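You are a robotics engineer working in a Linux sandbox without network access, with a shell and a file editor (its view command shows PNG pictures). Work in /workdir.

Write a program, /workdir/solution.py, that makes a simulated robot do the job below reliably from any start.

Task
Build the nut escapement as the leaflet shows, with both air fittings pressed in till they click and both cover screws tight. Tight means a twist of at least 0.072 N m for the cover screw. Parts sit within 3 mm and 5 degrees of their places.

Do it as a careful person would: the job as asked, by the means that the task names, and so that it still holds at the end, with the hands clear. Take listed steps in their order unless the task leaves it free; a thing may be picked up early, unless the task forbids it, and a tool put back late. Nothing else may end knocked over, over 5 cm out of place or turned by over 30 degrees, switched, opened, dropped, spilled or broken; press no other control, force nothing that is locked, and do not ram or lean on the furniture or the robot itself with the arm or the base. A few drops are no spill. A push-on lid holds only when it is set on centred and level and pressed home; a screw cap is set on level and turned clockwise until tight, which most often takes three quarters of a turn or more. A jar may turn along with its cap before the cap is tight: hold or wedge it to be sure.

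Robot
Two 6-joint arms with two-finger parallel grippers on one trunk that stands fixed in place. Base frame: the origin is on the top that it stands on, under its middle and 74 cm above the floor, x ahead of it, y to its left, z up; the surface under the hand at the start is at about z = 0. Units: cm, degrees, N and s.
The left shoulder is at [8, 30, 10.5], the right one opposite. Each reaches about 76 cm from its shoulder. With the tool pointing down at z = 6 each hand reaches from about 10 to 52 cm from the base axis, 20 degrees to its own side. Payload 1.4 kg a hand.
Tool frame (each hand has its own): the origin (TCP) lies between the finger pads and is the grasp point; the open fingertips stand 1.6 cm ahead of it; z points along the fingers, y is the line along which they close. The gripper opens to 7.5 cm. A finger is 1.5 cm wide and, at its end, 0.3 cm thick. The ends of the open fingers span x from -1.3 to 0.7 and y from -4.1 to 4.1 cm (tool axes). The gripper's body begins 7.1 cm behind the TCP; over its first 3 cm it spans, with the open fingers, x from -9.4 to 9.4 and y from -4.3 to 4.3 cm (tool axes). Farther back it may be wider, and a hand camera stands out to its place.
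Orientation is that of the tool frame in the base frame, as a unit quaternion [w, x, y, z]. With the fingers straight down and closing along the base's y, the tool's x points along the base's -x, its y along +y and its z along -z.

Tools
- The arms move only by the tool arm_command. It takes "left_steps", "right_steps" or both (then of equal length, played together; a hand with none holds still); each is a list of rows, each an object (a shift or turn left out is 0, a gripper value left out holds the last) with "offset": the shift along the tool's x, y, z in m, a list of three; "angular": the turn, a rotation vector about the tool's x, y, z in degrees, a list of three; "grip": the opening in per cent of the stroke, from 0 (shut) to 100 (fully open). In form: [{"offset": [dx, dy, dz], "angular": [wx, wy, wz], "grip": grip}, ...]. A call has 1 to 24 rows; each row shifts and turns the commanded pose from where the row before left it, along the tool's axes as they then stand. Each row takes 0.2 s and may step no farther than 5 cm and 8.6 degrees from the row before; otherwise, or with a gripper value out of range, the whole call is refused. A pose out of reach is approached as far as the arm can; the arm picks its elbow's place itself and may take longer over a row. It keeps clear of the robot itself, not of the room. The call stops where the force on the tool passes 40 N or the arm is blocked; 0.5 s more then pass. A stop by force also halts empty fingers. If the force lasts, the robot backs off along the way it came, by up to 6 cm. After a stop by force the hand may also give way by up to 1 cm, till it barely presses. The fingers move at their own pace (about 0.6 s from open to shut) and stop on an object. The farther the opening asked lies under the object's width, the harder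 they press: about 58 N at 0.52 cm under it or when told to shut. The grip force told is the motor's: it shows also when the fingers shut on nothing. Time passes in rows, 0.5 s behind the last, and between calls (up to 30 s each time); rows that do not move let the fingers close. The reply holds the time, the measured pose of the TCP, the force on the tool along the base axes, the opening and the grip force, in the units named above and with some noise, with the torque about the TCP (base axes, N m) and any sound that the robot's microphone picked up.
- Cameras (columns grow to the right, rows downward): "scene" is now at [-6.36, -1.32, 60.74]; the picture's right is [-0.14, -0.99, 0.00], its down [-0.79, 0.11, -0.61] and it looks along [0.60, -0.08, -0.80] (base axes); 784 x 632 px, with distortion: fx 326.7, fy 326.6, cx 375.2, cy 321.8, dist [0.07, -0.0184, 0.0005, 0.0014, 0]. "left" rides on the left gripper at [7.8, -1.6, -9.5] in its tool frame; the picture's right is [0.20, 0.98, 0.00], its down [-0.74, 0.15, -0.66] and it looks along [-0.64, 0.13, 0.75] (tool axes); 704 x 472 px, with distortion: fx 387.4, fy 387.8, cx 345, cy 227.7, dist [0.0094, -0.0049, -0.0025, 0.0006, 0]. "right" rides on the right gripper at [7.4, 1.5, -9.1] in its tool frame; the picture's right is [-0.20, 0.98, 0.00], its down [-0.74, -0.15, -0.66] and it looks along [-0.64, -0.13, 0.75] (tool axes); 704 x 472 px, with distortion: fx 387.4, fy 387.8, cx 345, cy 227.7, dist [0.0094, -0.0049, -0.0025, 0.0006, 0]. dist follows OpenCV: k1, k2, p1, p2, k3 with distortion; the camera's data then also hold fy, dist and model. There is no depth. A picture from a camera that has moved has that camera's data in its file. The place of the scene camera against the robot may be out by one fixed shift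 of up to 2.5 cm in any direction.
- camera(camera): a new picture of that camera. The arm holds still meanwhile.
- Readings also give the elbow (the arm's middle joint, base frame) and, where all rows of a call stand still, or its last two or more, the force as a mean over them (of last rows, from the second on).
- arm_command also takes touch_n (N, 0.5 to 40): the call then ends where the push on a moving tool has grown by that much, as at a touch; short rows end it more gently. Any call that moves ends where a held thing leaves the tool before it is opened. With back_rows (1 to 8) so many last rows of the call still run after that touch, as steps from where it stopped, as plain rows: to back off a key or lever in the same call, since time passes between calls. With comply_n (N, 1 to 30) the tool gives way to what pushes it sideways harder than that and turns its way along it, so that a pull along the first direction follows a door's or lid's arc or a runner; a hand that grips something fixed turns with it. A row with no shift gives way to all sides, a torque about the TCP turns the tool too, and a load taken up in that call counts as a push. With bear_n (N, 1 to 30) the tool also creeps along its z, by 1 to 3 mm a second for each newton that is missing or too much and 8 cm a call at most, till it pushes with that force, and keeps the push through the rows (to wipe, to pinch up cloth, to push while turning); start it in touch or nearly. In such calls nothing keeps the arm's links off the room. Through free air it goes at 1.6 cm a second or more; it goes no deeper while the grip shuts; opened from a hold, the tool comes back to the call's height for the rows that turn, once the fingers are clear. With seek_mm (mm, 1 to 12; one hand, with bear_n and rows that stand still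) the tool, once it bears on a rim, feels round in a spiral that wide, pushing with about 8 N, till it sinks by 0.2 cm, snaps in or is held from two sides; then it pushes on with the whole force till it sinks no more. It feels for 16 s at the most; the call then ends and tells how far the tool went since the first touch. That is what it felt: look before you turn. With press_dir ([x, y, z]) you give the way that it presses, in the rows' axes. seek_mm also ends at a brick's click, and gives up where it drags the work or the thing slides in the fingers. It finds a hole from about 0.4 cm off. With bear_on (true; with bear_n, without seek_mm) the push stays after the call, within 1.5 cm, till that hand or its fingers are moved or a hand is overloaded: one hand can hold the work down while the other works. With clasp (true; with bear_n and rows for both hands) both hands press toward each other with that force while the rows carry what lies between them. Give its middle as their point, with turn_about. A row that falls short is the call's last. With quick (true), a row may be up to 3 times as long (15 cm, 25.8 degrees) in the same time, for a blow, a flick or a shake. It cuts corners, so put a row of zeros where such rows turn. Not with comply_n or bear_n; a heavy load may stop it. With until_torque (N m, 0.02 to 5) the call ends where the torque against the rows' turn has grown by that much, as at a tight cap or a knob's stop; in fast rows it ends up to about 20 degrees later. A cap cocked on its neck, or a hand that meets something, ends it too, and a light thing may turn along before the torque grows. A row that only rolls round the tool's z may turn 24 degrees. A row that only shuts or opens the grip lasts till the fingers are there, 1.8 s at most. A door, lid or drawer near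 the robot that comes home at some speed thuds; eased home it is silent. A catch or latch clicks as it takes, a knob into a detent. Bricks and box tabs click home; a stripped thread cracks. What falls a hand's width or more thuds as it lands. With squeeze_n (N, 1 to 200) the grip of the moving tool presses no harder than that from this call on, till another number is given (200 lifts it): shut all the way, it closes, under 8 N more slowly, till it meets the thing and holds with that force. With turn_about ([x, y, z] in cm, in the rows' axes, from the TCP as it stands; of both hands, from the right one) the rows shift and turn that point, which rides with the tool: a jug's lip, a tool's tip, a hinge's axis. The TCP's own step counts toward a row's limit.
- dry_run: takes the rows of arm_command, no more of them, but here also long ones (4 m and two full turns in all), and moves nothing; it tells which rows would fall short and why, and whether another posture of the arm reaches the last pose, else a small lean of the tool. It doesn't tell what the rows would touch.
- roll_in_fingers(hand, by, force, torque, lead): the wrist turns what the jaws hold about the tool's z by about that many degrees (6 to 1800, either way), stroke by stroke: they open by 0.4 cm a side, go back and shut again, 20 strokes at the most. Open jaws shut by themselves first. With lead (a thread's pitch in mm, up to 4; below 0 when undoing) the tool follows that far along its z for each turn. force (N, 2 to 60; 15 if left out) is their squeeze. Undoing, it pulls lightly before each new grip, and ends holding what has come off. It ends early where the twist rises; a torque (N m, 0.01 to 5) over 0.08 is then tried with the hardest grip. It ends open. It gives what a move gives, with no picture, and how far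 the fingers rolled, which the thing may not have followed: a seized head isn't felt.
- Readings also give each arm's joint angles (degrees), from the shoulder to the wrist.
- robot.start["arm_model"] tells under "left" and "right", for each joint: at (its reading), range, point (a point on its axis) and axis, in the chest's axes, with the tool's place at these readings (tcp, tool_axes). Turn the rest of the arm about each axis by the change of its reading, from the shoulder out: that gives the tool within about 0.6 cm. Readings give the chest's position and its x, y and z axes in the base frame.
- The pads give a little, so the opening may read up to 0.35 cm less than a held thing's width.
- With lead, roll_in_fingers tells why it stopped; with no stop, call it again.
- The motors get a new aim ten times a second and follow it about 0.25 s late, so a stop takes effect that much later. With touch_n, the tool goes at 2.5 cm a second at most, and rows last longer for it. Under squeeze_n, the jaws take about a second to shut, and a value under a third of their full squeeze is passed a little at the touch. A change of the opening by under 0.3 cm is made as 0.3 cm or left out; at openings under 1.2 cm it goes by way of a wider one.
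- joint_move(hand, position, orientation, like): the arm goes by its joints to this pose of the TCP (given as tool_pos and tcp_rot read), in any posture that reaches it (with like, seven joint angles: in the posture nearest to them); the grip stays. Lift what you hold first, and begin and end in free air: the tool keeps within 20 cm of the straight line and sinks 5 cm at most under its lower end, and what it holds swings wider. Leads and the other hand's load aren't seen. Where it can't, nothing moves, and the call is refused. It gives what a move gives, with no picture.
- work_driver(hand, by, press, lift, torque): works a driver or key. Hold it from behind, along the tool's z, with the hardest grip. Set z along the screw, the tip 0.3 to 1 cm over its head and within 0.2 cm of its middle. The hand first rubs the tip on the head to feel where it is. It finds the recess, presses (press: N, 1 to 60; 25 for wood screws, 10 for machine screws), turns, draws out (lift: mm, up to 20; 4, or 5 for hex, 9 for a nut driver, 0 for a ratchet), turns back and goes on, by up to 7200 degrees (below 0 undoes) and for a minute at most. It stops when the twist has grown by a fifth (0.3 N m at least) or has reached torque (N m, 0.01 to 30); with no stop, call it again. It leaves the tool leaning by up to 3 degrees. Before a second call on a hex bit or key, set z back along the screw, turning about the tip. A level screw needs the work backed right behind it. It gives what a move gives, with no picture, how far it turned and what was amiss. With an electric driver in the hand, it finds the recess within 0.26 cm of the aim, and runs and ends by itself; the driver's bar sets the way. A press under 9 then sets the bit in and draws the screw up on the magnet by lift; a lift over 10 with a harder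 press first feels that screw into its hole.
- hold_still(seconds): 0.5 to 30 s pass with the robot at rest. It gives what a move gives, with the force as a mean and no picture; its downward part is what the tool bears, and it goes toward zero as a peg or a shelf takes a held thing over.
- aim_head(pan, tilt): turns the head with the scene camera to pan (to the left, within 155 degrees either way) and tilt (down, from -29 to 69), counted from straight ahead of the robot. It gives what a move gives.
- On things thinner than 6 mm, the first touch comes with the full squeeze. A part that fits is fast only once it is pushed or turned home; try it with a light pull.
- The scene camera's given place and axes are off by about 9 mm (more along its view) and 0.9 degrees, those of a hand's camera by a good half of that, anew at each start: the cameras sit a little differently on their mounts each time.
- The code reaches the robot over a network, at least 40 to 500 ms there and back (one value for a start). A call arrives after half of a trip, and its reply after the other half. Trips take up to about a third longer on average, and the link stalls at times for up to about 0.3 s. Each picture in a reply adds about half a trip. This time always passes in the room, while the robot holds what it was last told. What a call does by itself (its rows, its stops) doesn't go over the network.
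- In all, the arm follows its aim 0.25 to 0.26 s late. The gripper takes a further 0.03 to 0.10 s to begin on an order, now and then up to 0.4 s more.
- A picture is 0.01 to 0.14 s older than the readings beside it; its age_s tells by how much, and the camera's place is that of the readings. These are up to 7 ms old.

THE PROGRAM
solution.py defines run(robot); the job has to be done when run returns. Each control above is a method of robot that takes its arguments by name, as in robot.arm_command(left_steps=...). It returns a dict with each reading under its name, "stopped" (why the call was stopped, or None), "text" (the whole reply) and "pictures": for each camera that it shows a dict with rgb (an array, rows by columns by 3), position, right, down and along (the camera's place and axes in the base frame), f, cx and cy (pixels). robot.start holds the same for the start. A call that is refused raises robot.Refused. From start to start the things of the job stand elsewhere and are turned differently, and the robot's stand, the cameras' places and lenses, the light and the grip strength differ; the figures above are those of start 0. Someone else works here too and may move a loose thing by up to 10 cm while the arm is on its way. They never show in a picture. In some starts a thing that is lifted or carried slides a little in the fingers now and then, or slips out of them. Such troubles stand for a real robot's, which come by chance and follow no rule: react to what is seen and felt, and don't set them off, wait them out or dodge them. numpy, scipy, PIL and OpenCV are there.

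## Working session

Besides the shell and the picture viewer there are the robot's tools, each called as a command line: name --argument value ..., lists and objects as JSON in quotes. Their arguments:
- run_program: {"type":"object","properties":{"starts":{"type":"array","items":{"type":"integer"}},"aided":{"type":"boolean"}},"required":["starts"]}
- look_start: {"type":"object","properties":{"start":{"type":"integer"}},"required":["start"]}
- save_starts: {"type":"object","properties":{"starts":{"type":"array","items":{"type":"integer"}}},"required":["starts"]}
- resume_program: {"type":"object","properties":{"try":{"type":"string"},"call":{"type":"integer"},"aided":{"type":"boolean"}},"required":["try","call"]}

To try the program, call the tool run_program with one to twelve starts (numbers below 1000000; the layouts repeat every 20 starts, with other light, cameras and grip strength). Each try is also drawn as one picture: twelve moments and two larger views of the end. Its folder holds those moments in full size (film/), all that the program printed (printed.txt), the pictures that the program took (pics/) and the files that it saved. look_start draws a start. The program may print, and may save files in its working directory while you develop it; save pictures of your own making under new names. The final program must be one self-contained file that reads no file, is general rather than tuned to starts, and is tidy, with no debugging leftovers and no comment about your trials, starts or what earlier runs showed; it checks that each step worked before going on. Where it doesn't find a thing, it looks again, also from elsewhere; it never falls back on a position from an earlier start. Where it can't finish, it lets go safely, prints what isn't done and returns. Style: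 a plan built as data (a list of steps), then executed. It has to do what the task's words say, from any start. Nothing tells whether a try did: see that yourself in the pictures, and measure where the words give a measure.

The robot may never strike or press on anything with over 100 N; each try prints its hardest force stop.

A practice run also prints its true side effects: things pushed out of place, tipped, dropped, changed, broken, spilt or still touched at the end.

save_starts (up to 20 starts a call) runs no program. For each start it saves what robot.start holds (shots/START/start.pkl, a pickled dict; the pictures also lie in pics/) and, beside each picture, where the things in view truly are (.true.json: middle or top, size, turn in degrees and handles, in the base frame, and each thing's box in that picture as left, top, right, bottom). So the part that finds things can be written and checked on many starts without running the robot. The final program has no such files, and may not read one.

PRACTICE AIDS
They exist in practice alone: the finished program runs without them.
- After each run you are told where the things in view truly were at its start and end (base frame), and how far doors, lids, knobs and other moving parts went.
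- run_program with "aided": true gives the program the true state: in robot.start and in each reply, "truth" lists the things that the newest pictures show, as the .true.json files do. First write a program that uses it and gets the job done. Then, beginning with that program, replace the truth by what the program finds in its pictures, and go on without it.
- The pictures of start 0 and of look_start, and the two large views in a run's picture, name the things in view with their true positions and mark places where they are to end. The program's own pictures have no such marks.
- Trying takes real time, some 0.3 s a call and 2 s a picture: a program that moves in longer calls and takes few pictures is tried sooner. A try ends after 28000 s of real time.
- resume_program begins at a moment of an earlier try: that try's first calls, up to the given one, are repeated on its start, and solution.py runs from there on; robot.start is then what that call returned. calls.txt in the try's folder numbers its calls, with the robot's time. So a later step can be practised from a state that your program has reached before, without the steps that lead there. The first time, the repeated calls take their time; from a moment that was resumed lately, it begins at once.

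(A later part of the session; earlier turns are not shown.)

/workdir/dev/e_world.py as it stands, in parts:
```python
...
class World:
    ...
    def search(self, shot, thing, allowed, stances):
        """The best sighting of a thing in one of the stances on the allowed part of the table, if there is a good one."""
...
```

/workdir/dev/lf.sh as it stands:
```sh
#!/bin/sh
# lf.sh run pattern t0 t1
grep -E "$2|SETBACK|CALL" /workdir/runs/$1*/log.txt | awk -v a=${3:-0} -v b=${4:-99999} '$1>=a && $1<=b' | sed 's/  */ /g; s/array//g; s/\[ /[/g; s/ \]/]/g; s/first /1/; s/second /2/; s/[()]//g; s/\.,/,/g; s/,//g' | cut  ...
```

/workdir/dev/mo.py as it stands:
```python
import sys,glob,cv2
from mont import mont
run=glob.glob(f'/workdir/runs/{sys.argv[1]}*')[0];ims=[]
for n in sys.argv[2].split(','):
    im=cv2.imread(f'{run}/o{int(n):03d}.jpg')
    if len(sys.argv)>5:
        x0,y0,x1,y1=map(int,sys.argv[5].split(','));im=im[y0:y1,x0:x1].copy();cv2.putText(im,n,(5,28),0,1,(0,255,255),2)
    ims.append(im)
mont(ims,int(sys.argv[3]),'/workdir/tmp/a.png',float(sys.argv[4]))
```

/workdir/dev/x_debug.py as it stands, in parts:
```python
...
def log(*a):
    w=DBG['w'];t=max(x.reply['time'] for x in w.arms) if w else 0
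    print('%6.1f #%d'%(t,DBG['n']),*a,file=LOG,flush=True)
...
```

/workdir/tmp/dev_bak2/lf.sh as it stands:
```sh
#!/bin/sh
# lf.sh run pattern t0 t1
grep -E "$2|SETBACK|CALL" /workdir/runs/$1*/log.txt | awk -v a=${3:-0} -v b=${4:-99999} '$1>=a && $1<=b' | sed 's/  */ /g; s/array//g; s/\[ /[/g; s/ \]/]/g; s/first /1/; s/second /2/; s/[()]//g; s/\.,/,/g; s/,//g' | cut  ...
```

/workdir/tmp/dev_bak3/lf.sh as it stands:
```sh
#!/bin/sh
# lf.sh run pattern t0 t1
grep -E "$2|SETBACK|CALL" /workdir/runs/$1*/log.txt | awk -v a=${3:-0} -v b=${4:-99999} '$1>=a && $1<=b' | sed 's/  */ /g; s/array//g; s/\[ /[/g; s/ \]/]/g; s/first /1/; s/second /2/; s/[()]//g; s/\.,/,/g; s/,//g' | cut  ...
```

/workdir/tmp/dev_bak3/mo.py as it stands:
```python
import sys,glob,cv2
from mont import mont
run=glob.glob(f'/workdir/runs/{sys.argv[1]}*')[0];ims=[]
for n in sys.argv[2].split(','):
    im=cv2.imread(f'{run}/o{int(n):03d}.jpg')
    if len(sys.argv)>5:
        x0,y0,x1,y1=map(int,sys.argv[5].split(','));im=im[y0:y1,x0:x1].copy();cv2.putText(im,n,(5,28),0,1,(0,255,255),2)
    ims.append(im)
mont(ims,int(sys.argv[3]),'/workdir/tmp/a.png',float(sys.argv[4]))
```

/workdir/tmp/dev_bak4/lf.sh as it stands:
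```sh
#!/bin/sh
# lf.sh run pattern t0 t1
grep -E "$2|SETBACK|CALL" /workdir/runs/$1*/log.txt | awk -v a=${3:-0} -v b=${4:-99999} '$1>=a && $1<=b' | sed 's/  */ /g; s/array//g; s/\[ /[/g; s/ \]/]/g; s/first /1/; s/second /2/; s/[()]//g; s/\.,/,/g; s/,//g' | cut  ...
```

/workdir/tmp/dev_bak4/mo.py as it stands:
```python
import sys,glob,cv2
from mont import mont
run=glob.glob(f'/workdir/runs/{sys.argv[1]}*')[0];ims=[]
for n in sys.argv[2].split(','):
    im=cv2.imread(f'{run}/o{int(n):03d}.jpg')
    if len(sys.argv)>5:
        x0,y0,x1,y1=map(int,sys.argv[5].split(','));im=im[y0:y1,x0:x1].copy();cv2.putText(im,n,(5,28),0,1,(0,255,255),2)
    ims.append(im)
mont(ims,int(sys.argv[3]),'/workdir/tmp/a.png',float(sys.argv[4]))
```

View /workdir/tmp/a.png

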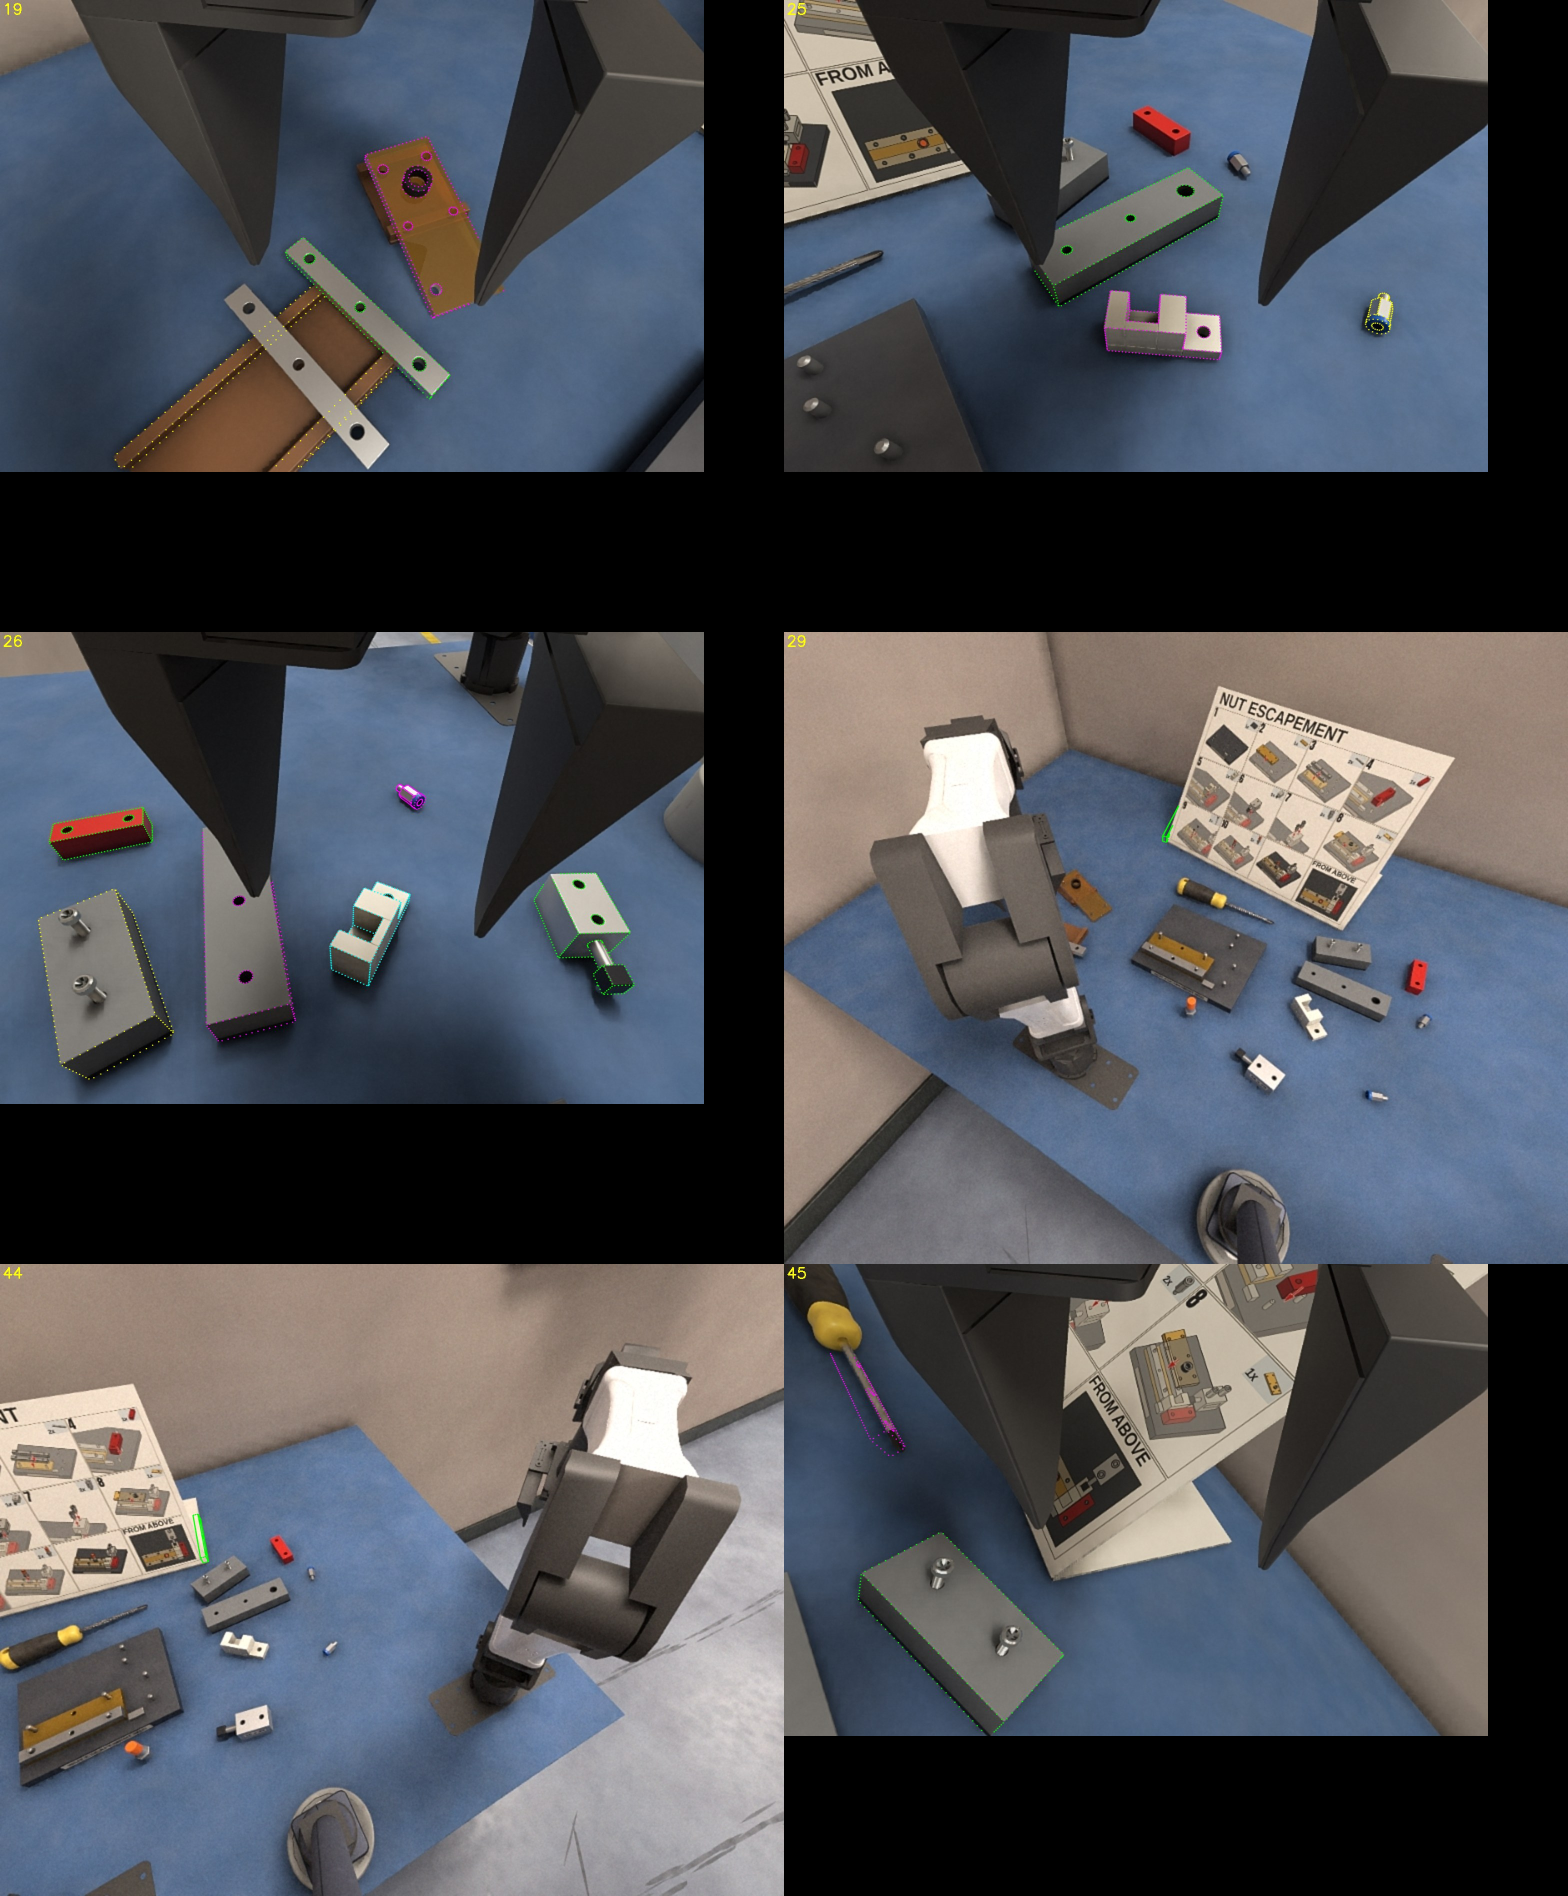

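```bash
cd /workdir/dev; sh lf.sh 029_start54 "held|SITS|ENTER|RECOVER|LET_GO|height|closed|plan|PUT_ON|SCREW|feel|shows" 1130 1232 170 | head -n 30; python3 mo.py 029_start54 89,90,91,92,93,95,96,97 4 0.8 450,300,1000,900
```

```text
1181.2 #88 shows True [-0.01 -0.03 -0. 0.07 -0.03 0.11]
1185.4 #89 shows True [0.01 0.01 -0.01 -0. 0.05 -0.08]
1185.4 #89 plan 2screw 'left' [0.  0.  3.65] 'tilt 10' [-27 47 57 73 9 -97.] True None
1192.6 #90 shows True [0.02 -0. 0. -0.01 0.04 1.85]
1203.2 #90 closed True 0.77 0.88
1203.2 #90 ENTER
1209.7 #91 held 2screw [0.02 0.01 -0.01 0.3 -0.08 0.07] sup 0.91 n 47 open 0.77 true err [0.08 0.11 0.02] tilt 0.2/0
1219.5 #92 held 2screw [0.01 0.01 -0.02 0.35 0.35 0.05] sup 0.92 n 48 open 0.77 true err [0.02 0.09 0.06] tilt 1.0/1
1230.3 #92 height 3.03 off [-0.44 0.37 3.03 0.94 1.07 -0.15] lag [-0.62 2.23 -0.31 0.48 -0.7 0.39] F [-3.6 1.8 5.6]
```

View /workdir/tmp/a.png

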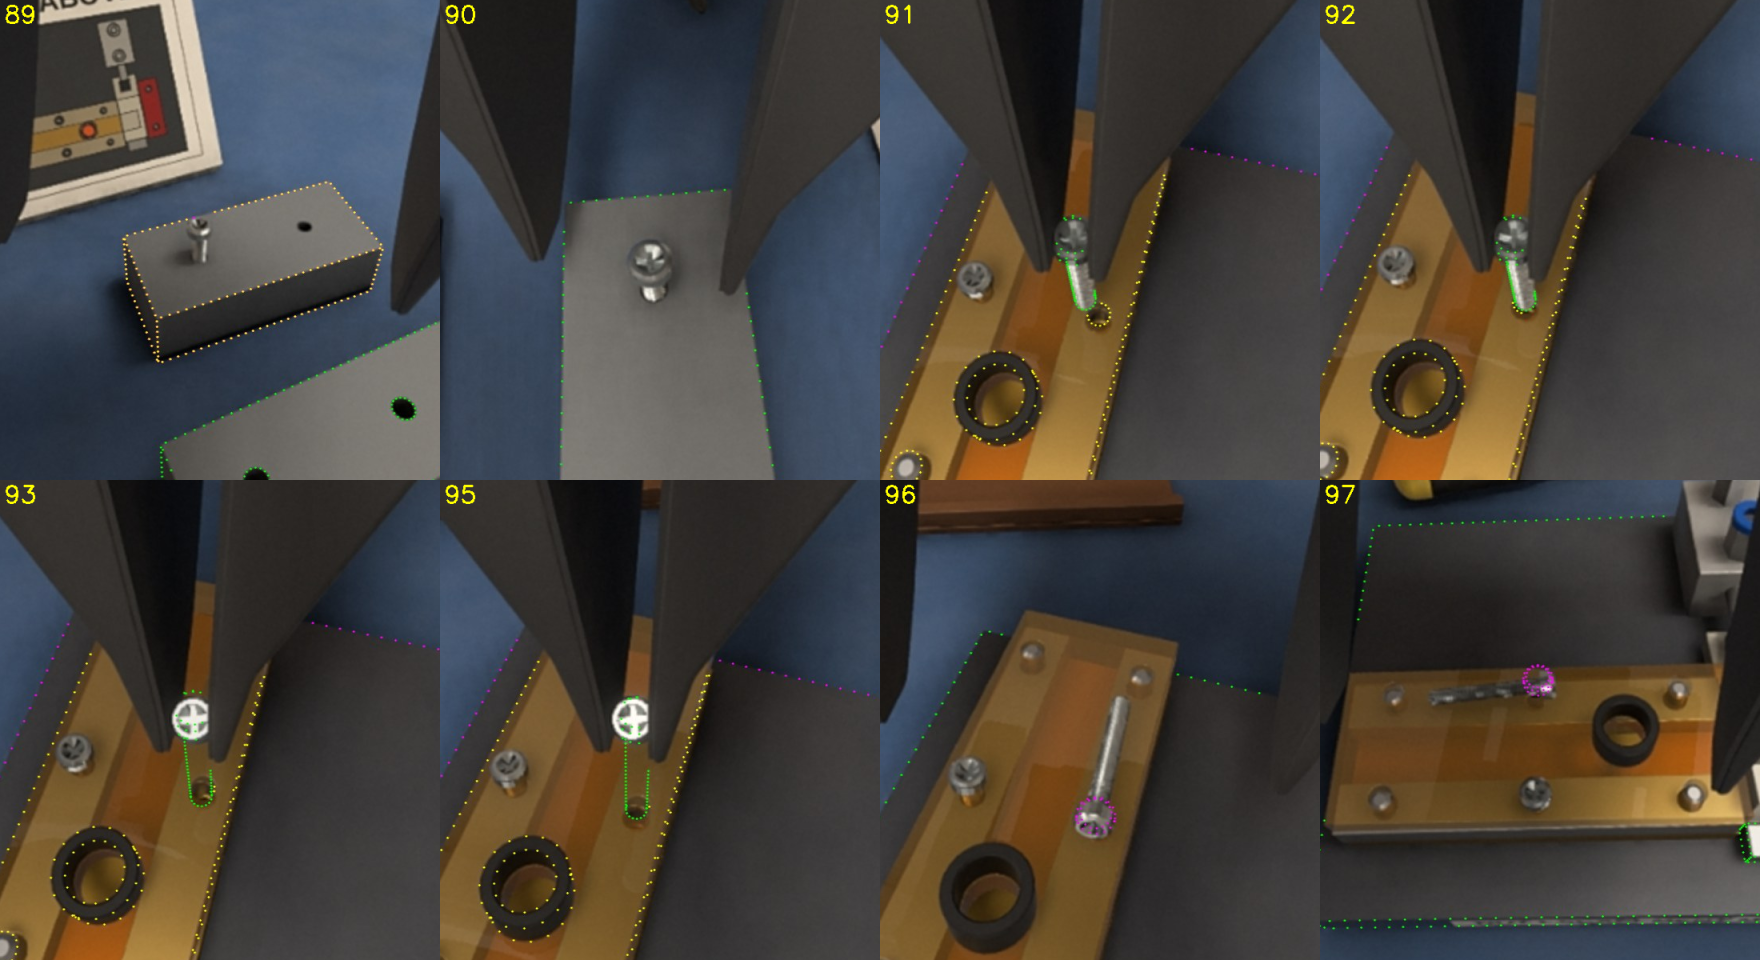

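```bash
cd /workdir/dev; cat > t66.py <<'E'
import glob,re,sys,collections
ent={'plate':2.5,'rail':1.7,'guide':1.4,'shuttle':1.8,'cylinder':1.2,'fitting':0.8,'cover':.85,'screw':3.05,'sensor':1.7}
res=collections.defaultdict(list);sups=collections.defaultdict(list)
for d in sorted(glob.glob('/workdir/runs/027*')+glob.glob('/workdir/runs/029*')):
    st=None
    for l in open(d+'/log.txt'):
        if ' ENTER' in l: st=[];name=None
        m=re.search(r'held (?:first |second )?(\w+)',l)
        if m and st is not None and 'CALL' not in l: name=m.group(1)
        m=re.search(r'height (-?[\d.]+) off \[\s*(\S+)\s+(\S+)',l)
        if m and st is not None and name:
            h=float(m.group(1));st.append((h,float(m.group(2)),float(m.group(3))))
            if h<ent[name]-(.45 if name=='fitting' else .3):
                res[name].append(len(st))
                if name in('screw','sensor') and len(st)>1: print(d[-11:],l[:12],name,st)
                st=None
        m=re.search(r'SITS (?:first |second )?(\w+) (True|False).*sup ([\d.]+)',l)
        if m: sups[m.group(1),m.group(2)].append(float(m.group(3)))
for k,v in res.items(): print(k,sorted(collections.Counter(v).items()))
for k,v in sorted(sups.items()): print(k,len(v),sorted(v)[:9])
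E
python3 t66.py; cat d_arm.py | sed -n 95,342p
```

```text
027_start43  857.4 #75   screw [(2.87, 0.13, -0.17), (2.53, -0.04, 0.1)]
027_start43 1238.0 #89   screw [(2.91, 0.21, -0.26), (2.92, 0.15, -0.21), (2.93, 0.18, -0.23), (2.57, 0.06, -0.05)]
027_start43 1684.9 #110  sensor [(1.5, 0.01, -0.24), (1.33, -0.02, -0.01)]
027_start45 1436.7 #112  screw [(2.82, 0.01, 0.14), (2.84, -0.05, 0.0), (2.4, 0.04, 0.08)]
027_start51 1128.6 #89   screw [(3.03, -0.17, 0.14), (2.61, 0.13, -0.06)]
027_start51 1605.5 #110  screw [(2.82, -0.02, 0.0), (2.77, -0.04, 0.01), (2.96, -0.2, -0.02), (3.13, -0.05, 0.12), (2.48, -0.28, 0.11)]
027_start57 1012.2 #84   screw [(2.77, 0.08, 0.05), (3.14, -0.08, -0.48), (2.68, 0.11, 0.09)]
027_start57 1827.8 #119  sensor [(1.65, -0.1, -0.04), (1.03, 0.13, 0.01)]
027_start61 1284.0 #96   screw [(2.9, -0.09, -0.13), (2.3, -0.04, 0.01)]
027_start61 1635.9 #110  sensor [(1.55, -0.09, -0.13), (1.02, 0.05, 0.03)]
029_start48 1069.2 #102  screw [(3.06, 0.03, -0.25), (2.33, -0.1, 0.24)]
029_start48 1826.2 #136  sensor [(1.47, 0.08, 0.05), (0.99, -0.12, 0.04)]
029_start54 1287.7 #95   screw [(3.03, -0.44, 0.37), (2.89, -0.61, 0.28), (2.95, -0.22, 0.1), (2.89, -0.13, 0.02), (2.5, 0.05, 0.01)]
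029_start62 1948.1 #119  sensor [(1.46, -0.05, -0.04), (1.56, -0.01, 0.28), (1.13, -0.07, 0.09)]
029_start64 1466.6 #122  screw [(3.0, -0.01, 0.04), (3.05, -0.1, 0.06), (3.04, 0.11, -0.34), (3.08, 0.17, -0.43), (3.01, 0.13, -0.18), (2.58, -0.02, -0.02)]
029_start67 1035.2 #93   screw [(2.97, 0.01, 0.15), (2.52, 0.0, -0.21)]
029_start67 1813.8 #125  sensor [(1.51, -0.01, 0.01), (1.55, 0.06, -0.01), (1.2, 0.05, 0.05)]
029_start70 1047.9 #77   screw [(2.9, 0.13, -0.18), (2.38, -0.05, 0.12)]
029_start70 1528.6 #93   screw [(2.98, 0.15, -0.23), (2.46, -0.0, -0.12)]
029_start75 1178.3 #86   screw [(2.98, -0.01, 0.12), (2.44, -0.01, -0.14)]
029_start75 1566.1 #101  sensor [(1.65, -0.04, 0.13), (0.99, -0.0, 0.05)]
029_start79 1965.7 #128  sensor [(1.47, -0.1, 0.11), (1.23, 0.06, -0.11)]
plate [(1, 14), (2, 5), (3, 2), (4, 2)]
rail [(1, 36), (2, 4), (3, 5), (5, 1), (9, 1)]
guide [(1, 17), (2, 3), (4, 2), (6, 1)]
shuttle [(1, 22), (2, 6), (3, 1)]
cylinder [(1, 14), (2, 2), (3, 3), (4, 1), (8, 1), (11, 1)]
fitting [(1, 35), (2, 3), (3, 3), (4, 2)]
cover [(1, 8), (2, 5), (3, 5), (6, 1)]
screw [(1, 26), (2, 8), (3, 2), (4, 1), (5, 2), (6, 1)]
sensor [(1, 11), (2, 6), (3, 2)]
('cover', 'True') 20 [0.62, 0.8, 0.82, 0.83, 0.85, 0.85, 0.87, 0.87, 0.87]
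('cylinder', 'True') 22 [0.84, 0.84, 0.88, 0.89, 0.89, 0.9, 0.91, 0.91, 0.91]
('fitting', 'False') 1 [0.89]
('fitting', 'True') 84 [0.76, 0.8, 0.81, 0.81, 0.81, 0.81, 0.82, 0.82, 0.82]
('guide', 'True') 22 [0.89, 0.91, 0.92, 0.92, 0.92, 0.93, 0.93, 0.93, 0.93]
('plate', 'True') 24 [0.94, 0.94, 0.94, 0.95, 0.95, 0.95, 0.95, 0.95, 0.95]
('rail', 'True') 47 [0.84, 0.86, 0.86, 0.87, 0.88, 0.88, 0.89, 0.91, 0.91]
('screw', 'False') 2 [0.76, 0.79]
('screw', 'True') 40 [0.61, 0.72, 0.73, 0.75, 0.77, 0.78, 0.78, 0.79, 0.79]
('sensor', 'False') 1 [0.93]
('sensor', 'True') 18 [0.79, 0.8, 0.81, 0.84, 0.84, 0.85, 0.86, 0.87, 0.87]
('shuttle', 'False') 4 [0.91, 0.91, 0.93, 0.94]
('shuttle', 'True') 22 [0.91, 0.91, 0.92, 0.92, 0.92, 0.92, 0.93, 0.93, 0.93]
        self.lag_spread = np.array([np.diag([0.3, 0.25 * friction]) ** 2 for friction in FRICTION_LAG])
        self.camera = self.stated_camera = inverse(self.reading) @ stated_pose(robot.start["pictures"][side])
        self.held, self.heard = None, ""

    def read(self, reply):
        w, x, y, z = reply[self.side + "_tcp_rot"]
        self.reading = pose(reply[self.side + "_tool_pos"], Rotation.from_quat([x, y, z, w]).as_matrix())
        joints = joint_angles(self.shoulder, self.reading)
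        told = np.delete(reply[self.side + "_joint angles"], 2) - 90.0 * np.eye(6)[4]
        told[[0, 4, 5]] *= -self.outward
        sharpness = joint_effects(self.shoulder, joints, self.reading[:3, 3]) * np.array([[4.0]] * 3 + [[1.0]] * 3)
        joints += np.linalg.solve(sharpness.T @ sharpness + np.eye(6), told - joints)
        self.note(joints)
        self.reply, self.opening = reply, reply[self.side + "_opening"]
        self.force = np.array(reply[self.side + "_wrist_force"])

    def read_picture(self, picture):
        """The arm may have crept since the last reply, and the camera's data tell where to."""
        self.reading = stated_pose(picture) @ inverse(self.stated_camera)
        self.note(joint_angles(self.shoulder, self.reading))

    def note(self, joints):
        if self.joints is not None:
            self.play = float(np.clip(self.play + self.joints[0] - joints[0], -AZIMUTH_PLAY, AZIMUTH_PLAY))
            self.errors.drift(self.side, joints - self.joints)
        self.joints = joints

    def links(self):
        return self.joints + self.play * np.eye(6)[0]

    def true_pose(self, links=None, errors=None):
        lasting, passing, mount, hand = (self.errors.values if errors is None else errors)[ERRORS[self.side]].reshape(4, 6)
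        q = (self.links() if links is None else links) + lasting + passing
        return shift(*self.shoulder) @ from_twist(mount) @ tool_pose(np.zeros(3), q) @ from_twist(hand)

    def links_for(self, tool):
        lasting, passing, mount, hand = self.errors.values[ERRORS[self.side]].reshape(4, 6)
        plain = inverse(shift(*self.shoulder) @ from_twist(mount)) @ tool @ inverse(from_twist(hand))
        return joint_angles(np.zeros(3), plain) - lasting - passing

    def links_near(self, tool):
        """Link angles for that place of the TCP, with the tool leaning outward as far as the wrist needs it."""
        sideways = np.cross(unit((tool[:3, 3] - self.shoulder) * (1, 1, 0)), Z)
        for _ in range(8):
            links = self.links_for(tool)
            excess = max(links[3] - JOINT_HIGH[3], JOINT_LOW[2] - links[2]) + 1.5
            if excess < 0.3:
                break
            tool = pose(tool[:3, 3], rotation(sideways * min(0.4 * excess, 6.0)) @ tool[:3, :3])
        return np.clip(links, JOINT_LOW, JOINT_HIGH)

    def give(self, links, point):
        """By how much the joints yield to each newton that pulls a point on the tool down."""
        point = apply(tool_pose(self.shoulder, links), point)
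        return -math.degrees(0.01) * joint_effects(self.shoulder, links, point)[2] / STIFFNESS

    def sag(self, links):
        """By how much the joints yield to the weight of what the hand holds."""
        return self.held.thing.weight * self.give(links, apply(self.held.pose, self.held.thing.shape.middle)) if self.held else 0.0

    def call(self, control, **arguments):
        try:
            reply = getattr(self.robot, control)(**arguments)
        except self.robot.Refused as refusal:
            self.aim, self.aim_known = self.joints.copy(), False
            raise Setback(f"the {self.side} arm refused a move") from refusal
        self.read(reply)
        self.heard += reply["text"]
        if reply["stopped"] or control != "arm_command":
            self.aim, self.aim_known = self.joints.copy(), False
        return reply

    def jump(self, aim):
        """Sets the aim outright; rows only count on from the last one."""
        aim = np.clip(aim, JOINT_LOW, JOINT_HIGH)
        goal = tool_pose(self.shoulder, aim)
        x, y, z, w = Rotation.from_matrix(goal[:3, :3]).as_quat()
        try:
            reply = self.call("joint_move", hand=self.side, position=goal[:3, 3].tolist(), orientation=[w, x, y, z])
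        except Setback:
            return
        if not reply["stopped"]:
            self.aim, self.aim_known = aim, True

    def send(self, aims, opening=None, **options):
        """Plays the aims, a row each or more where a step is too long. False if the robot stopped short."""
        rows, last = [], tool_pose(self.shoulder, self.aim)
        aims = np.clip(aims, JOINT_LOW - 1.0, JOINT_HIGH + 1.0)
        for aim in aims:
            goal = tool_pose(self.shoulder, aim)
            whole = twist_of(inverse(last) @ goal)
            count = max(1, math.ceil(norm(whole[:3]) / (ROW_SHIFT + 0.4)), math.ceil(norm(whole[3:]) / (ROW_TURN + 0.5)))
            for index in range(count):
                following = between(last, goal, 1.0 / (count - index))
                rows.append(row_between(last, following))
                last = following
        if opening is not None:
            rows[0]["grip"] = float(np.clip(100 * opening / STROKE, 0, 100))
        self.aim = aims[-1]
        for first in range(0, len(rows), ROWS_PER_CALL):
            steps = {self.side + "_steps": rows[first:first + ROWS_PER_CALL]}
            if self.call("arm_command", **steps, **options)["stopped"]:
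                return False
        return True

    def meets_robot(self, tool):
        """Whether the way to that pose is barred by the robot itself."""
        row = row_between(tool_pose(self.shoulder, self.aim), tool_pose(self.shoulder, self.links_for(tool)))
        return "would meet" in self.robot.dry_run(**{self.side + "_steps": [row]})["text"]

    def grip(self, opening, **options):
        return self.send([self.aim] * 2, opening, **options)

    def follow(self, path, opening=None, rest=1):
        """Takes the links along a path, each motor aimed ahead by what friction, play and the load take up."""
        aims, links, play = [], self.links(), self.play
        lead = self.aim - self.joints + self.sag(links)
        start, way = self.joints, np.zeros(6)
        for following in path:
            moving = np.abs(following - links) > 0.015
            way = np.where(moving, np.sign(following - links), way)
            lead = np.where(moving, self.lag[:, 0] + way * self.lag[:, 1], lead)
            play = -AZIMUTH_PLAY * way[0] if moving[0] else play
            links = np.where(moving, following, links)
            aims.append(links + lead - self.sag(links) - play * np.eye(6)[0])
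        return self.send(aims + aims[-1:] * rest, opening), way * (np.abs(self.joints - start) > 0.12)

    def learn_lag(self, way, noise):
        """Each joint rests short of its aim by an offset plus or minus its friction; both are filtered."""
        short = self.aim - self.joints + self.sag(self.joints)
        self.lag_spread += np.diag([0.5 * noise, 0.1 * noise]) ** 2
        for joint in np.flatnonzero(way):
            row, spread = np.array([1.0, way[joint]]), self.lag_spread[joint]
            gain = spread @ row / (row @ spread @ row + noise ** 2)
            self.lag[joint] += gain * np.clip(short[joint] - row @ self.lag[joint], -1.5, 1.5)
            self.lag_spread[joint] = spread - np.outer(gain, row @ spread)
        self.lag = np.clip(self.lag, np.c_[np.full(6, -2.0), 0.4 * FRICTION_LAG], np.c_[np.full(6, 2.0), 2.0 * FRICTION_LAG])

    def change_load(self):
        self.lag[:, 0] = 0.0
        self.lag_spread[:, 0, 0] += 0.6 ** 2

    def travel(self, corners, opening=None):
        """Goes through free air from one set of link angles to the next."""
        path, last = [], self.links()
        for corner in corners:
            frames = [tool_pose(self.shoulder, last + (corner - last) * share) for share in np.linspace(0, 1, 5)]
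            steps = np.array([twist_of(inverse(a) @ b) for a, b in zip(frames, frames[1:])])
            count = math.ceil(4 * max(np.linalg.norm(steps[:, :3], axis=1).max() / ROW_SHIFT,
                                      np.linalg.norm(steps[:, 3:], axis=1).max() / ROW_TURN, 0.01))
            path += list(np.linspace(last, corner, count + 1)[1:])
            last = corner
        if not self.aim_known:
            self.jump(self.joints)
        done, way = self.follow(path, opening)
        if done and np.abs(self.links() - last).max() > 3.5:
            self.jump(last)
        elif done:
            self.learn_lag(way, 0.25)
        return done

    def glide(self, goal, step=1.5, opening=None, free=True):
        """Takes the tool straight to a pose; 'free' tells that it touches nothing there."""
        start = self.true_pose()
        whole = twist_of(inverse(start) @ goal)
        count = max(1, math.ceil(norm(whole[:3]) / step), math.ceil(norm(whole[3:]) / (3 * step)))
        path = [self.links_near(between(start, goal, (index + 1) / count)) for index in range(count)]
        done, way = self.follow(path, opening)
        if done and free:
            self.learn_lag(way, 0.15)
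        return done

    def miss(self, goal, point):
        """How far a point on the tool, and the tool's orientation, are from where the goal has them."""
        here = self.true_pose()
        return np.r_[apply(goal, point) - apply(here, point), rotation_vector(goal @ inverse(here))]

    def is_far_from(self, goal):
        miss = self.miss(goal, np.zeros(3))
        return norm(miss[:3]) > 1.3 or norm(miss[3:]) > 7.0

    def trim(self, goal, point, tolerance, tries=5):
        """Brings the tool to a pose within the tolerances, moving as few joints as will do."""
        for _ in range(tries):
            miss = self.miss(goal, point) / tolerance
            if np.abs(miss).max() < 1.0 or self.is_far_from(goal):
                break
            effects = joint_effects(self.shoulder, self.links(), apply(self.reading, point)) / tolerance[:, None]
            options = []
            for chosen in itertools.product((0.0, 1.0), repeat=6):
                used = effects * chosen
                step = np.linalg.solve(used.T @ used + 0.05 * np.eye(6), used.T @ miss)
                unsure = (used ** 2).sum(axis=0) @ np.array([0.1, 0.07, 0.07, 0.05, 0.05, 0.05]) ** 2
                options.append((((miss - used @ step) ** 2).sum() + 0.5 * unsure + 0.02 * sum(chosen), tuple(step)))
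            step = np.array(min(options[1:])[1])
            before = self.joints
            done, way = self.follow([self.links() + step], rest=2)
            if not done:
                return False
            self.learn_lag(way, 0.08)
            stuck = (np.abs(step) > 0.03) & (way == 0) & (np.abs(self.joints - before) < 0.4 * np.abs(step))
            self.lag += 0.05 * stuck[:, None] * np.c_[np.sign(step), np.ones(6)]
        return np.abs(self.miss(goal, point) / tolerance).max() < 1.0


def stated_pose(picture):
    axes = np.array([picture["right"], picture["down"], picture["along"]]).T
    return pose(picture["position"], Rotation.from_matrix(axes).as_matrix())


# ---------------------------------------------------------------------------
# What the readings and the cameras' data get wrong, learnt from the pictures
# ---------------------------------------------------------------------------

ERRORS = {"left": slice(0, 24), "right": slice(24, 48), "scene": slice(48, 54), "base": slice(54, 57)}
PASSING_SPREAD = [0.1, 0.08, 0.1, 0.2, 0.2, 0.3]
ARM_SPREAD = ([1.2, 0.7, 0.7, 2.0, 2.0, 2.0] + PASSING_SPREAD + [0.4, 0.5, 0.15, 0.6, 0.5, 0.4]
              + [0.06, 0.06, 0.15, 0.4, 0.3, 0.4])


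class Errors:
    """A Kalman filter over the scene camera's offset, the base's place and, for each arm, the lasting and the
    passing offsets of its joints and those of its mount and its hand."""

    def __init__(self):
        self.values = np.zeros(57)
        self.spread = np.diag(np.square(ARM_SPREAD * 2 + [1.8] * 3 + [0.9] * 3 + [4.0, 4.0, 5.0]))

    def loosen(self, name, amounts):
        index = ERRORS[name].start + np.arange(len(amounts))
        self.spread[index, index] += np.square(amounts)

    def drift(self, side, motion):
        share, kept = math.exp(-(0.2 + norm(motion)) / 20), np.ones(len(self.values))
        kept[ERRORS[side]][6:12] = share
        self.values, self.spread = self.values * kept, self.spread * np.outer(kept, kept)
        self.loosen(side, np.r_[0.003 * np.sqrt(np.abs(motion)), math.sqrt(1 - share ** 2) * np.array(PASSING_SPREAD)])

    def slopes(self, predict):
        """How a predicted pose depends on each error."""
        back, steps = inverse(predict(self.values)), 0.01 * np.eye(len(self.values))
        return np.array([twist_of(back @ predict(self.values + step)) / 0.01 for step in steps]).T

    def update(self, slopes, prior, change, posterior):
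        """A large correction leaves some doubt behind, since the slopes hold for small ones only."""
        gain = self.spread @ slopes.T @ np.linalg.inv(prior)
        self.values = self.values + gain @ change
        self.spread = self.spread - gain @ (prior - posterior) @ gain.T + np.diag(np.square(0.1 * gain @ change))
```

```bash
cd /workdir/dev; sh lf.sh 029_start70 "sensor|SITS|ENTER|RECOVER|LET_GO|closed|PUT_ON|BARRED|SET_DOWN" 1880 2480 150 | head -n 50; echo; sh lf.sh 029_start73 "sensor|SITS|ENTER|RECOVER|LET_GO|closed|PUT_ON|BARRED|SET_DOWN" 1560 1930 150 | head -n 40
```

```text
1898.3 #102 CALL arm_command stopped in row 11 left hand: the held thing left the tool; the commanded pose is now the measured one | []
2184.9 #114 seen sensor [36.78 -32.74 2.54] yaw -5 tilt 0 sup 0.82 in 0.57 out 0.99 vis 1.00 
2184.9 #114 plan sensor 'right' [0 0 4.] 'tilt 10' [-7 11 110 51 -4 1.] True None
2192.9 #115 forget sensor
2192.9 #115 closed False 3.89 1.36
2197.9 #116 seen sensor [36.73 -32.78 2.55] yaw -3 tilt 0 sup 0.82 in 0.57 out 0.98 vis 1.00 
2202.9 #117 seen sensor [36.86 -32.87 2.51] yaw -3 tilt 0 sup 0.89 in 0.53 out 0.99 vis 1.00 
2202.9 #117 plan sensor 'right' [0 0 4.] 'tilt 10' [-7 11 110 51 -4 -1.] True None
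2212.2 #118 forget sensor
2212.2 #118 closed False 3.89 1.36
2217.2 #119 forget sensor
2221.9 #120 seen sensor [36.86 -32.86 2.52] yaw -2 tilt 0 sup 0.86 in 0.54 out 0.99 vis 1.00 
2228.5 #121 seen sensor [36.77 -32.65 2.54] yaw 0 tilt 0 sup 0.86 in 0.66 out 0.99 vis 1.00 
2228.5 #121 plan sensor 'right' [0 0 4.] 'tilt 10' [-6 11 110 52 -5 -4.] True None
2237.8 #122 forget sensor
2237.8 #122 closed False 3.89 1.36
2242.6 #123 seen sensor [36.73 -32.78 2.55] yaw -3 tilt 0 sup 0.83 in 0.57 out 0.98 vis 1.00 
2242.6 #124 seen sensor [36.72 -32.78 2.55] yaw -4 tilt 0 sup 0.82 in 0.61 out 0.98 vis 1.00 
2242.6 #124 plan sensor 'right' [0 0 4.] 'tilt 10' [-7 11 110 52 -4 0.] True None
2251.9 #125 forget sensor
2251.9 #125 closed False 3.89 1.36
2256.4 #126 seen sensor [36.75 -32.79 2.54] yaw 7 tilt 0 sup 0.84 in 0.57 out 0.98 vis 1.00 
2260.8 #127 seen sensor [36.82 -32.89 2.52] yaw 5 tilt 0 sup 0.86 in 0.54 out 0.98 vis 1.00 
2260.8 #127 plan sensor 'right' [0 0 4.] 'tilt 10' [-7 11 110 52 -3 6.] True None
2269.6 #128 forget sensor
2269.6 #128 closed False 3.89 1.36
2274.3 #129 seen sensor [36.74 -32.73 2.54] yaw -3 tilt 0 sup 0.81 in 0.58 out 0.98 vis 1.00 
2279.0 #130 seen sensor [36.77 -32.65 2.54] yaw -1 tilt 0 sup 0.85 in 0.61 out 0.98 vis 1.00 
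2279.0 #130 plan sensor 'right' [0 0 4.] 'tilt 10' [-7 11 110 52 -5 -2.] True None
2287.9 #131 forget sensor
2287.9 #131 closed False 3.89 1.36
2287.9 #131 SETBACK the sensor can't be grasped where it lies
2287.9 #131 RECOVER
2295.7 #132 seen sensor [36.73 -32.8 2.55] yaw 8 tilt 0 sup 0.78 in 0.57 out 0.97 vis 1.00 
2295.7 #133 seen sensor [36.73 -32.79 2.55] yaw -1 tilt 0 sup 0.82 in 0.56 out 0.98 vis 1.00 
2295.7 #133 plan sensor 'right' [0 0 4.] 'tilt 10' [-8 10 110 52 1 26.] True None
2305.1 #134 forget sensor
2305.1 #134 closed False 3.89 1.36
2310.5 #135 seen sensor [36.69 -32.72 2.56] yaw 7 tilt 0 sup 0.81 in 0.59 out 0.97 vis 1.00 
2315.6 #136 seen sensor [36.85 -32.8 2.52] yaw 2 tilt 0 sup 0.86 in 0.52 out 0.99 vis 1.00 
2315.6 #136 plan sensor 'right' [0 0 4.] 'tilt 10' [-8 11 110 52 0 23.] True None
2324.2 #137 forget sensor
2324.2 #137 closed False 3.89 1.36
2329.5 #138 seen sensor [36.74 -32.71 2.54] yaw 7 tilt 0 sup 0.79 in 0.57 out 0.99 vis 1.00 
2334.1 #139 seen sensor [36.78 -32.67 2.54] yaw 3 tilt 0 sup 0.88 in 0.69 out 0.99 vis 1.00 
2334.1 #139 plan sensor 'right' [0 0 4.] 'tilt 10' [-8 11 110 52 -0 22.] True None
2343.4 #140 forget sensor
2343.4 #140 closed False 3.89 1.36
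2348.4 #141 seen sensor [36.68 -32.73 2.56] yaw -3 tilt 0 sup 0.80 in 0.59 out 0.99 vis 1.00 
2348.4 #142 seen sensor [36.69 -32.73 2.55] yaw -5 tilt 0 sup 0.82 in 0.60 out 0.99 vis 1.00 

1607.4 #123 seen sensor [26.22 -7.79 2.53] yaw 21 tilt 0 sup 0.88 in 0.64 out 0.99 vis 1.00 
1607.4 #123 plan sensor 'left' [0 0 4.] 'tilt 10' [-61 37 70 63 2 10.] True None
1622.5 #124 forget sensor
1622.5 #124 closed False 3.9 1.36
1636.4 #125 seen sensor [26.23 -7.78 2.53] yaw 22 tilt 0 sup 0.87 in 0.62 out 0.99 vis 1.00 
1640.0 #126 seen sensor [26.26 -7.88 2.53] yaw 19 tilt 0 sup 0.86 in 0.58 out 0.99 vis 1.00 
1640.0 #126 plan sensor 'left' [0 0 4.] 'tilt 10' [-61 37 70 63 2 13.] True None
1654.3 #127 forget sensor
1654.3 #127 closed False 3.9 1.36
1668.0 #128 seen sensor [53.51 6.43 0.78] yaw 174 tilt 92 sup 0.72 in 0.93 out 0.81 vis 0.33 
1678.5 #129 forget sensor
1678.5 #129 forget sensor
1685.5 #130 forget sensor
1690.5 #131 forget sensor
1696.6 #132 forget sensor
1703.0 #133 seen sensor [25.28 -7.11 2.58] yaw 0 tilt 0 sup 0.90 in 0.58 out 0.98 vis 1.00 
1703.0 #133 plan sensor 'left' [0 0 4.] 'tilt 10' [-61 35 74 62 0 1.] True None
1714.7 #134 forget sensor
1714.7 #134 closed False 3.9 1.36
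1728.3 #135 seen sensor [26.2 -7.78 2.52] yaw 17 tilt 0 sup 0.87 in 0.60 out 0.99 vis 1.00 
1728.3 #136 seen sensor [26.19 -7.77 2.53] yaw 20 tilt 0 sup 0.88 in 0.70 out 0.99 vis 1.00 
1728.3 #136 plan sensor 'left' [0 0 4.] 'tilt 10' [-61 37 70 63 2 12.] True None
1744.0 #137 forget sensor
1744.0 #137 closed False 3.9 1.36
1757.7 #138 seen sensor [26.18 -7.8 2.54] yaw 17 tilt 0 sup 0.86 in 0.61 out 0.99 vis 1.00 
1761.2 #139 seen sensor [26.24 -7.86 2.53] yaw 18 tilt 0 sup 0.86 in 0.63 out 0.99 vis 1.00 
1761.2 #139 plan sensor 'left' [0 0 4.] 'tilt 10' [-61 37 70 63 2 13.] True None
1775.4 #140 forget sensor
1775.4 #140 closed False 3.9 1.36
1789.0 #141 seen sensor [26.18 -7.78 2.55] yaw 17 tilt 0 sup 0.86 in 0.68 out 0.99 vis 1.00 
1792.2 #142 seen sensor [26.1 -7.85 2.55] yaw 22 tilt 0 sup 0.87 in 0.56 out 0.99 vis 1.00 
1792.2 #142 plan sensor 'left' [0 0 4.] 'tilt 10' [-61 38 70 64 2 10.] True None
1809.4 #143 forget sensor
1809.4 #143 closed False 3.9 1.36
1809.4 #143 SETBACK the sensor can't be grasped where it lies
1809.4 #143 RECOVER
1827.3 #144 seen sensor [26.18 -7.78 2.54] yaw 23 tilt 0 sup 0.86 in 0.62 out 0.99 vis 1.00 
1827.3 #145 seen sensor [26.17 -7.77 2.54] yaw 22 tilt 0 sup 0.85 in 0.59 out 0.99 vis 1.00 
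1827.3 #145 plan sensor 'left' [0 0 4.] 'tilt 10' [-60 37 71 63 -1 -5.] True None
1842.9 #146 forget sensor
```

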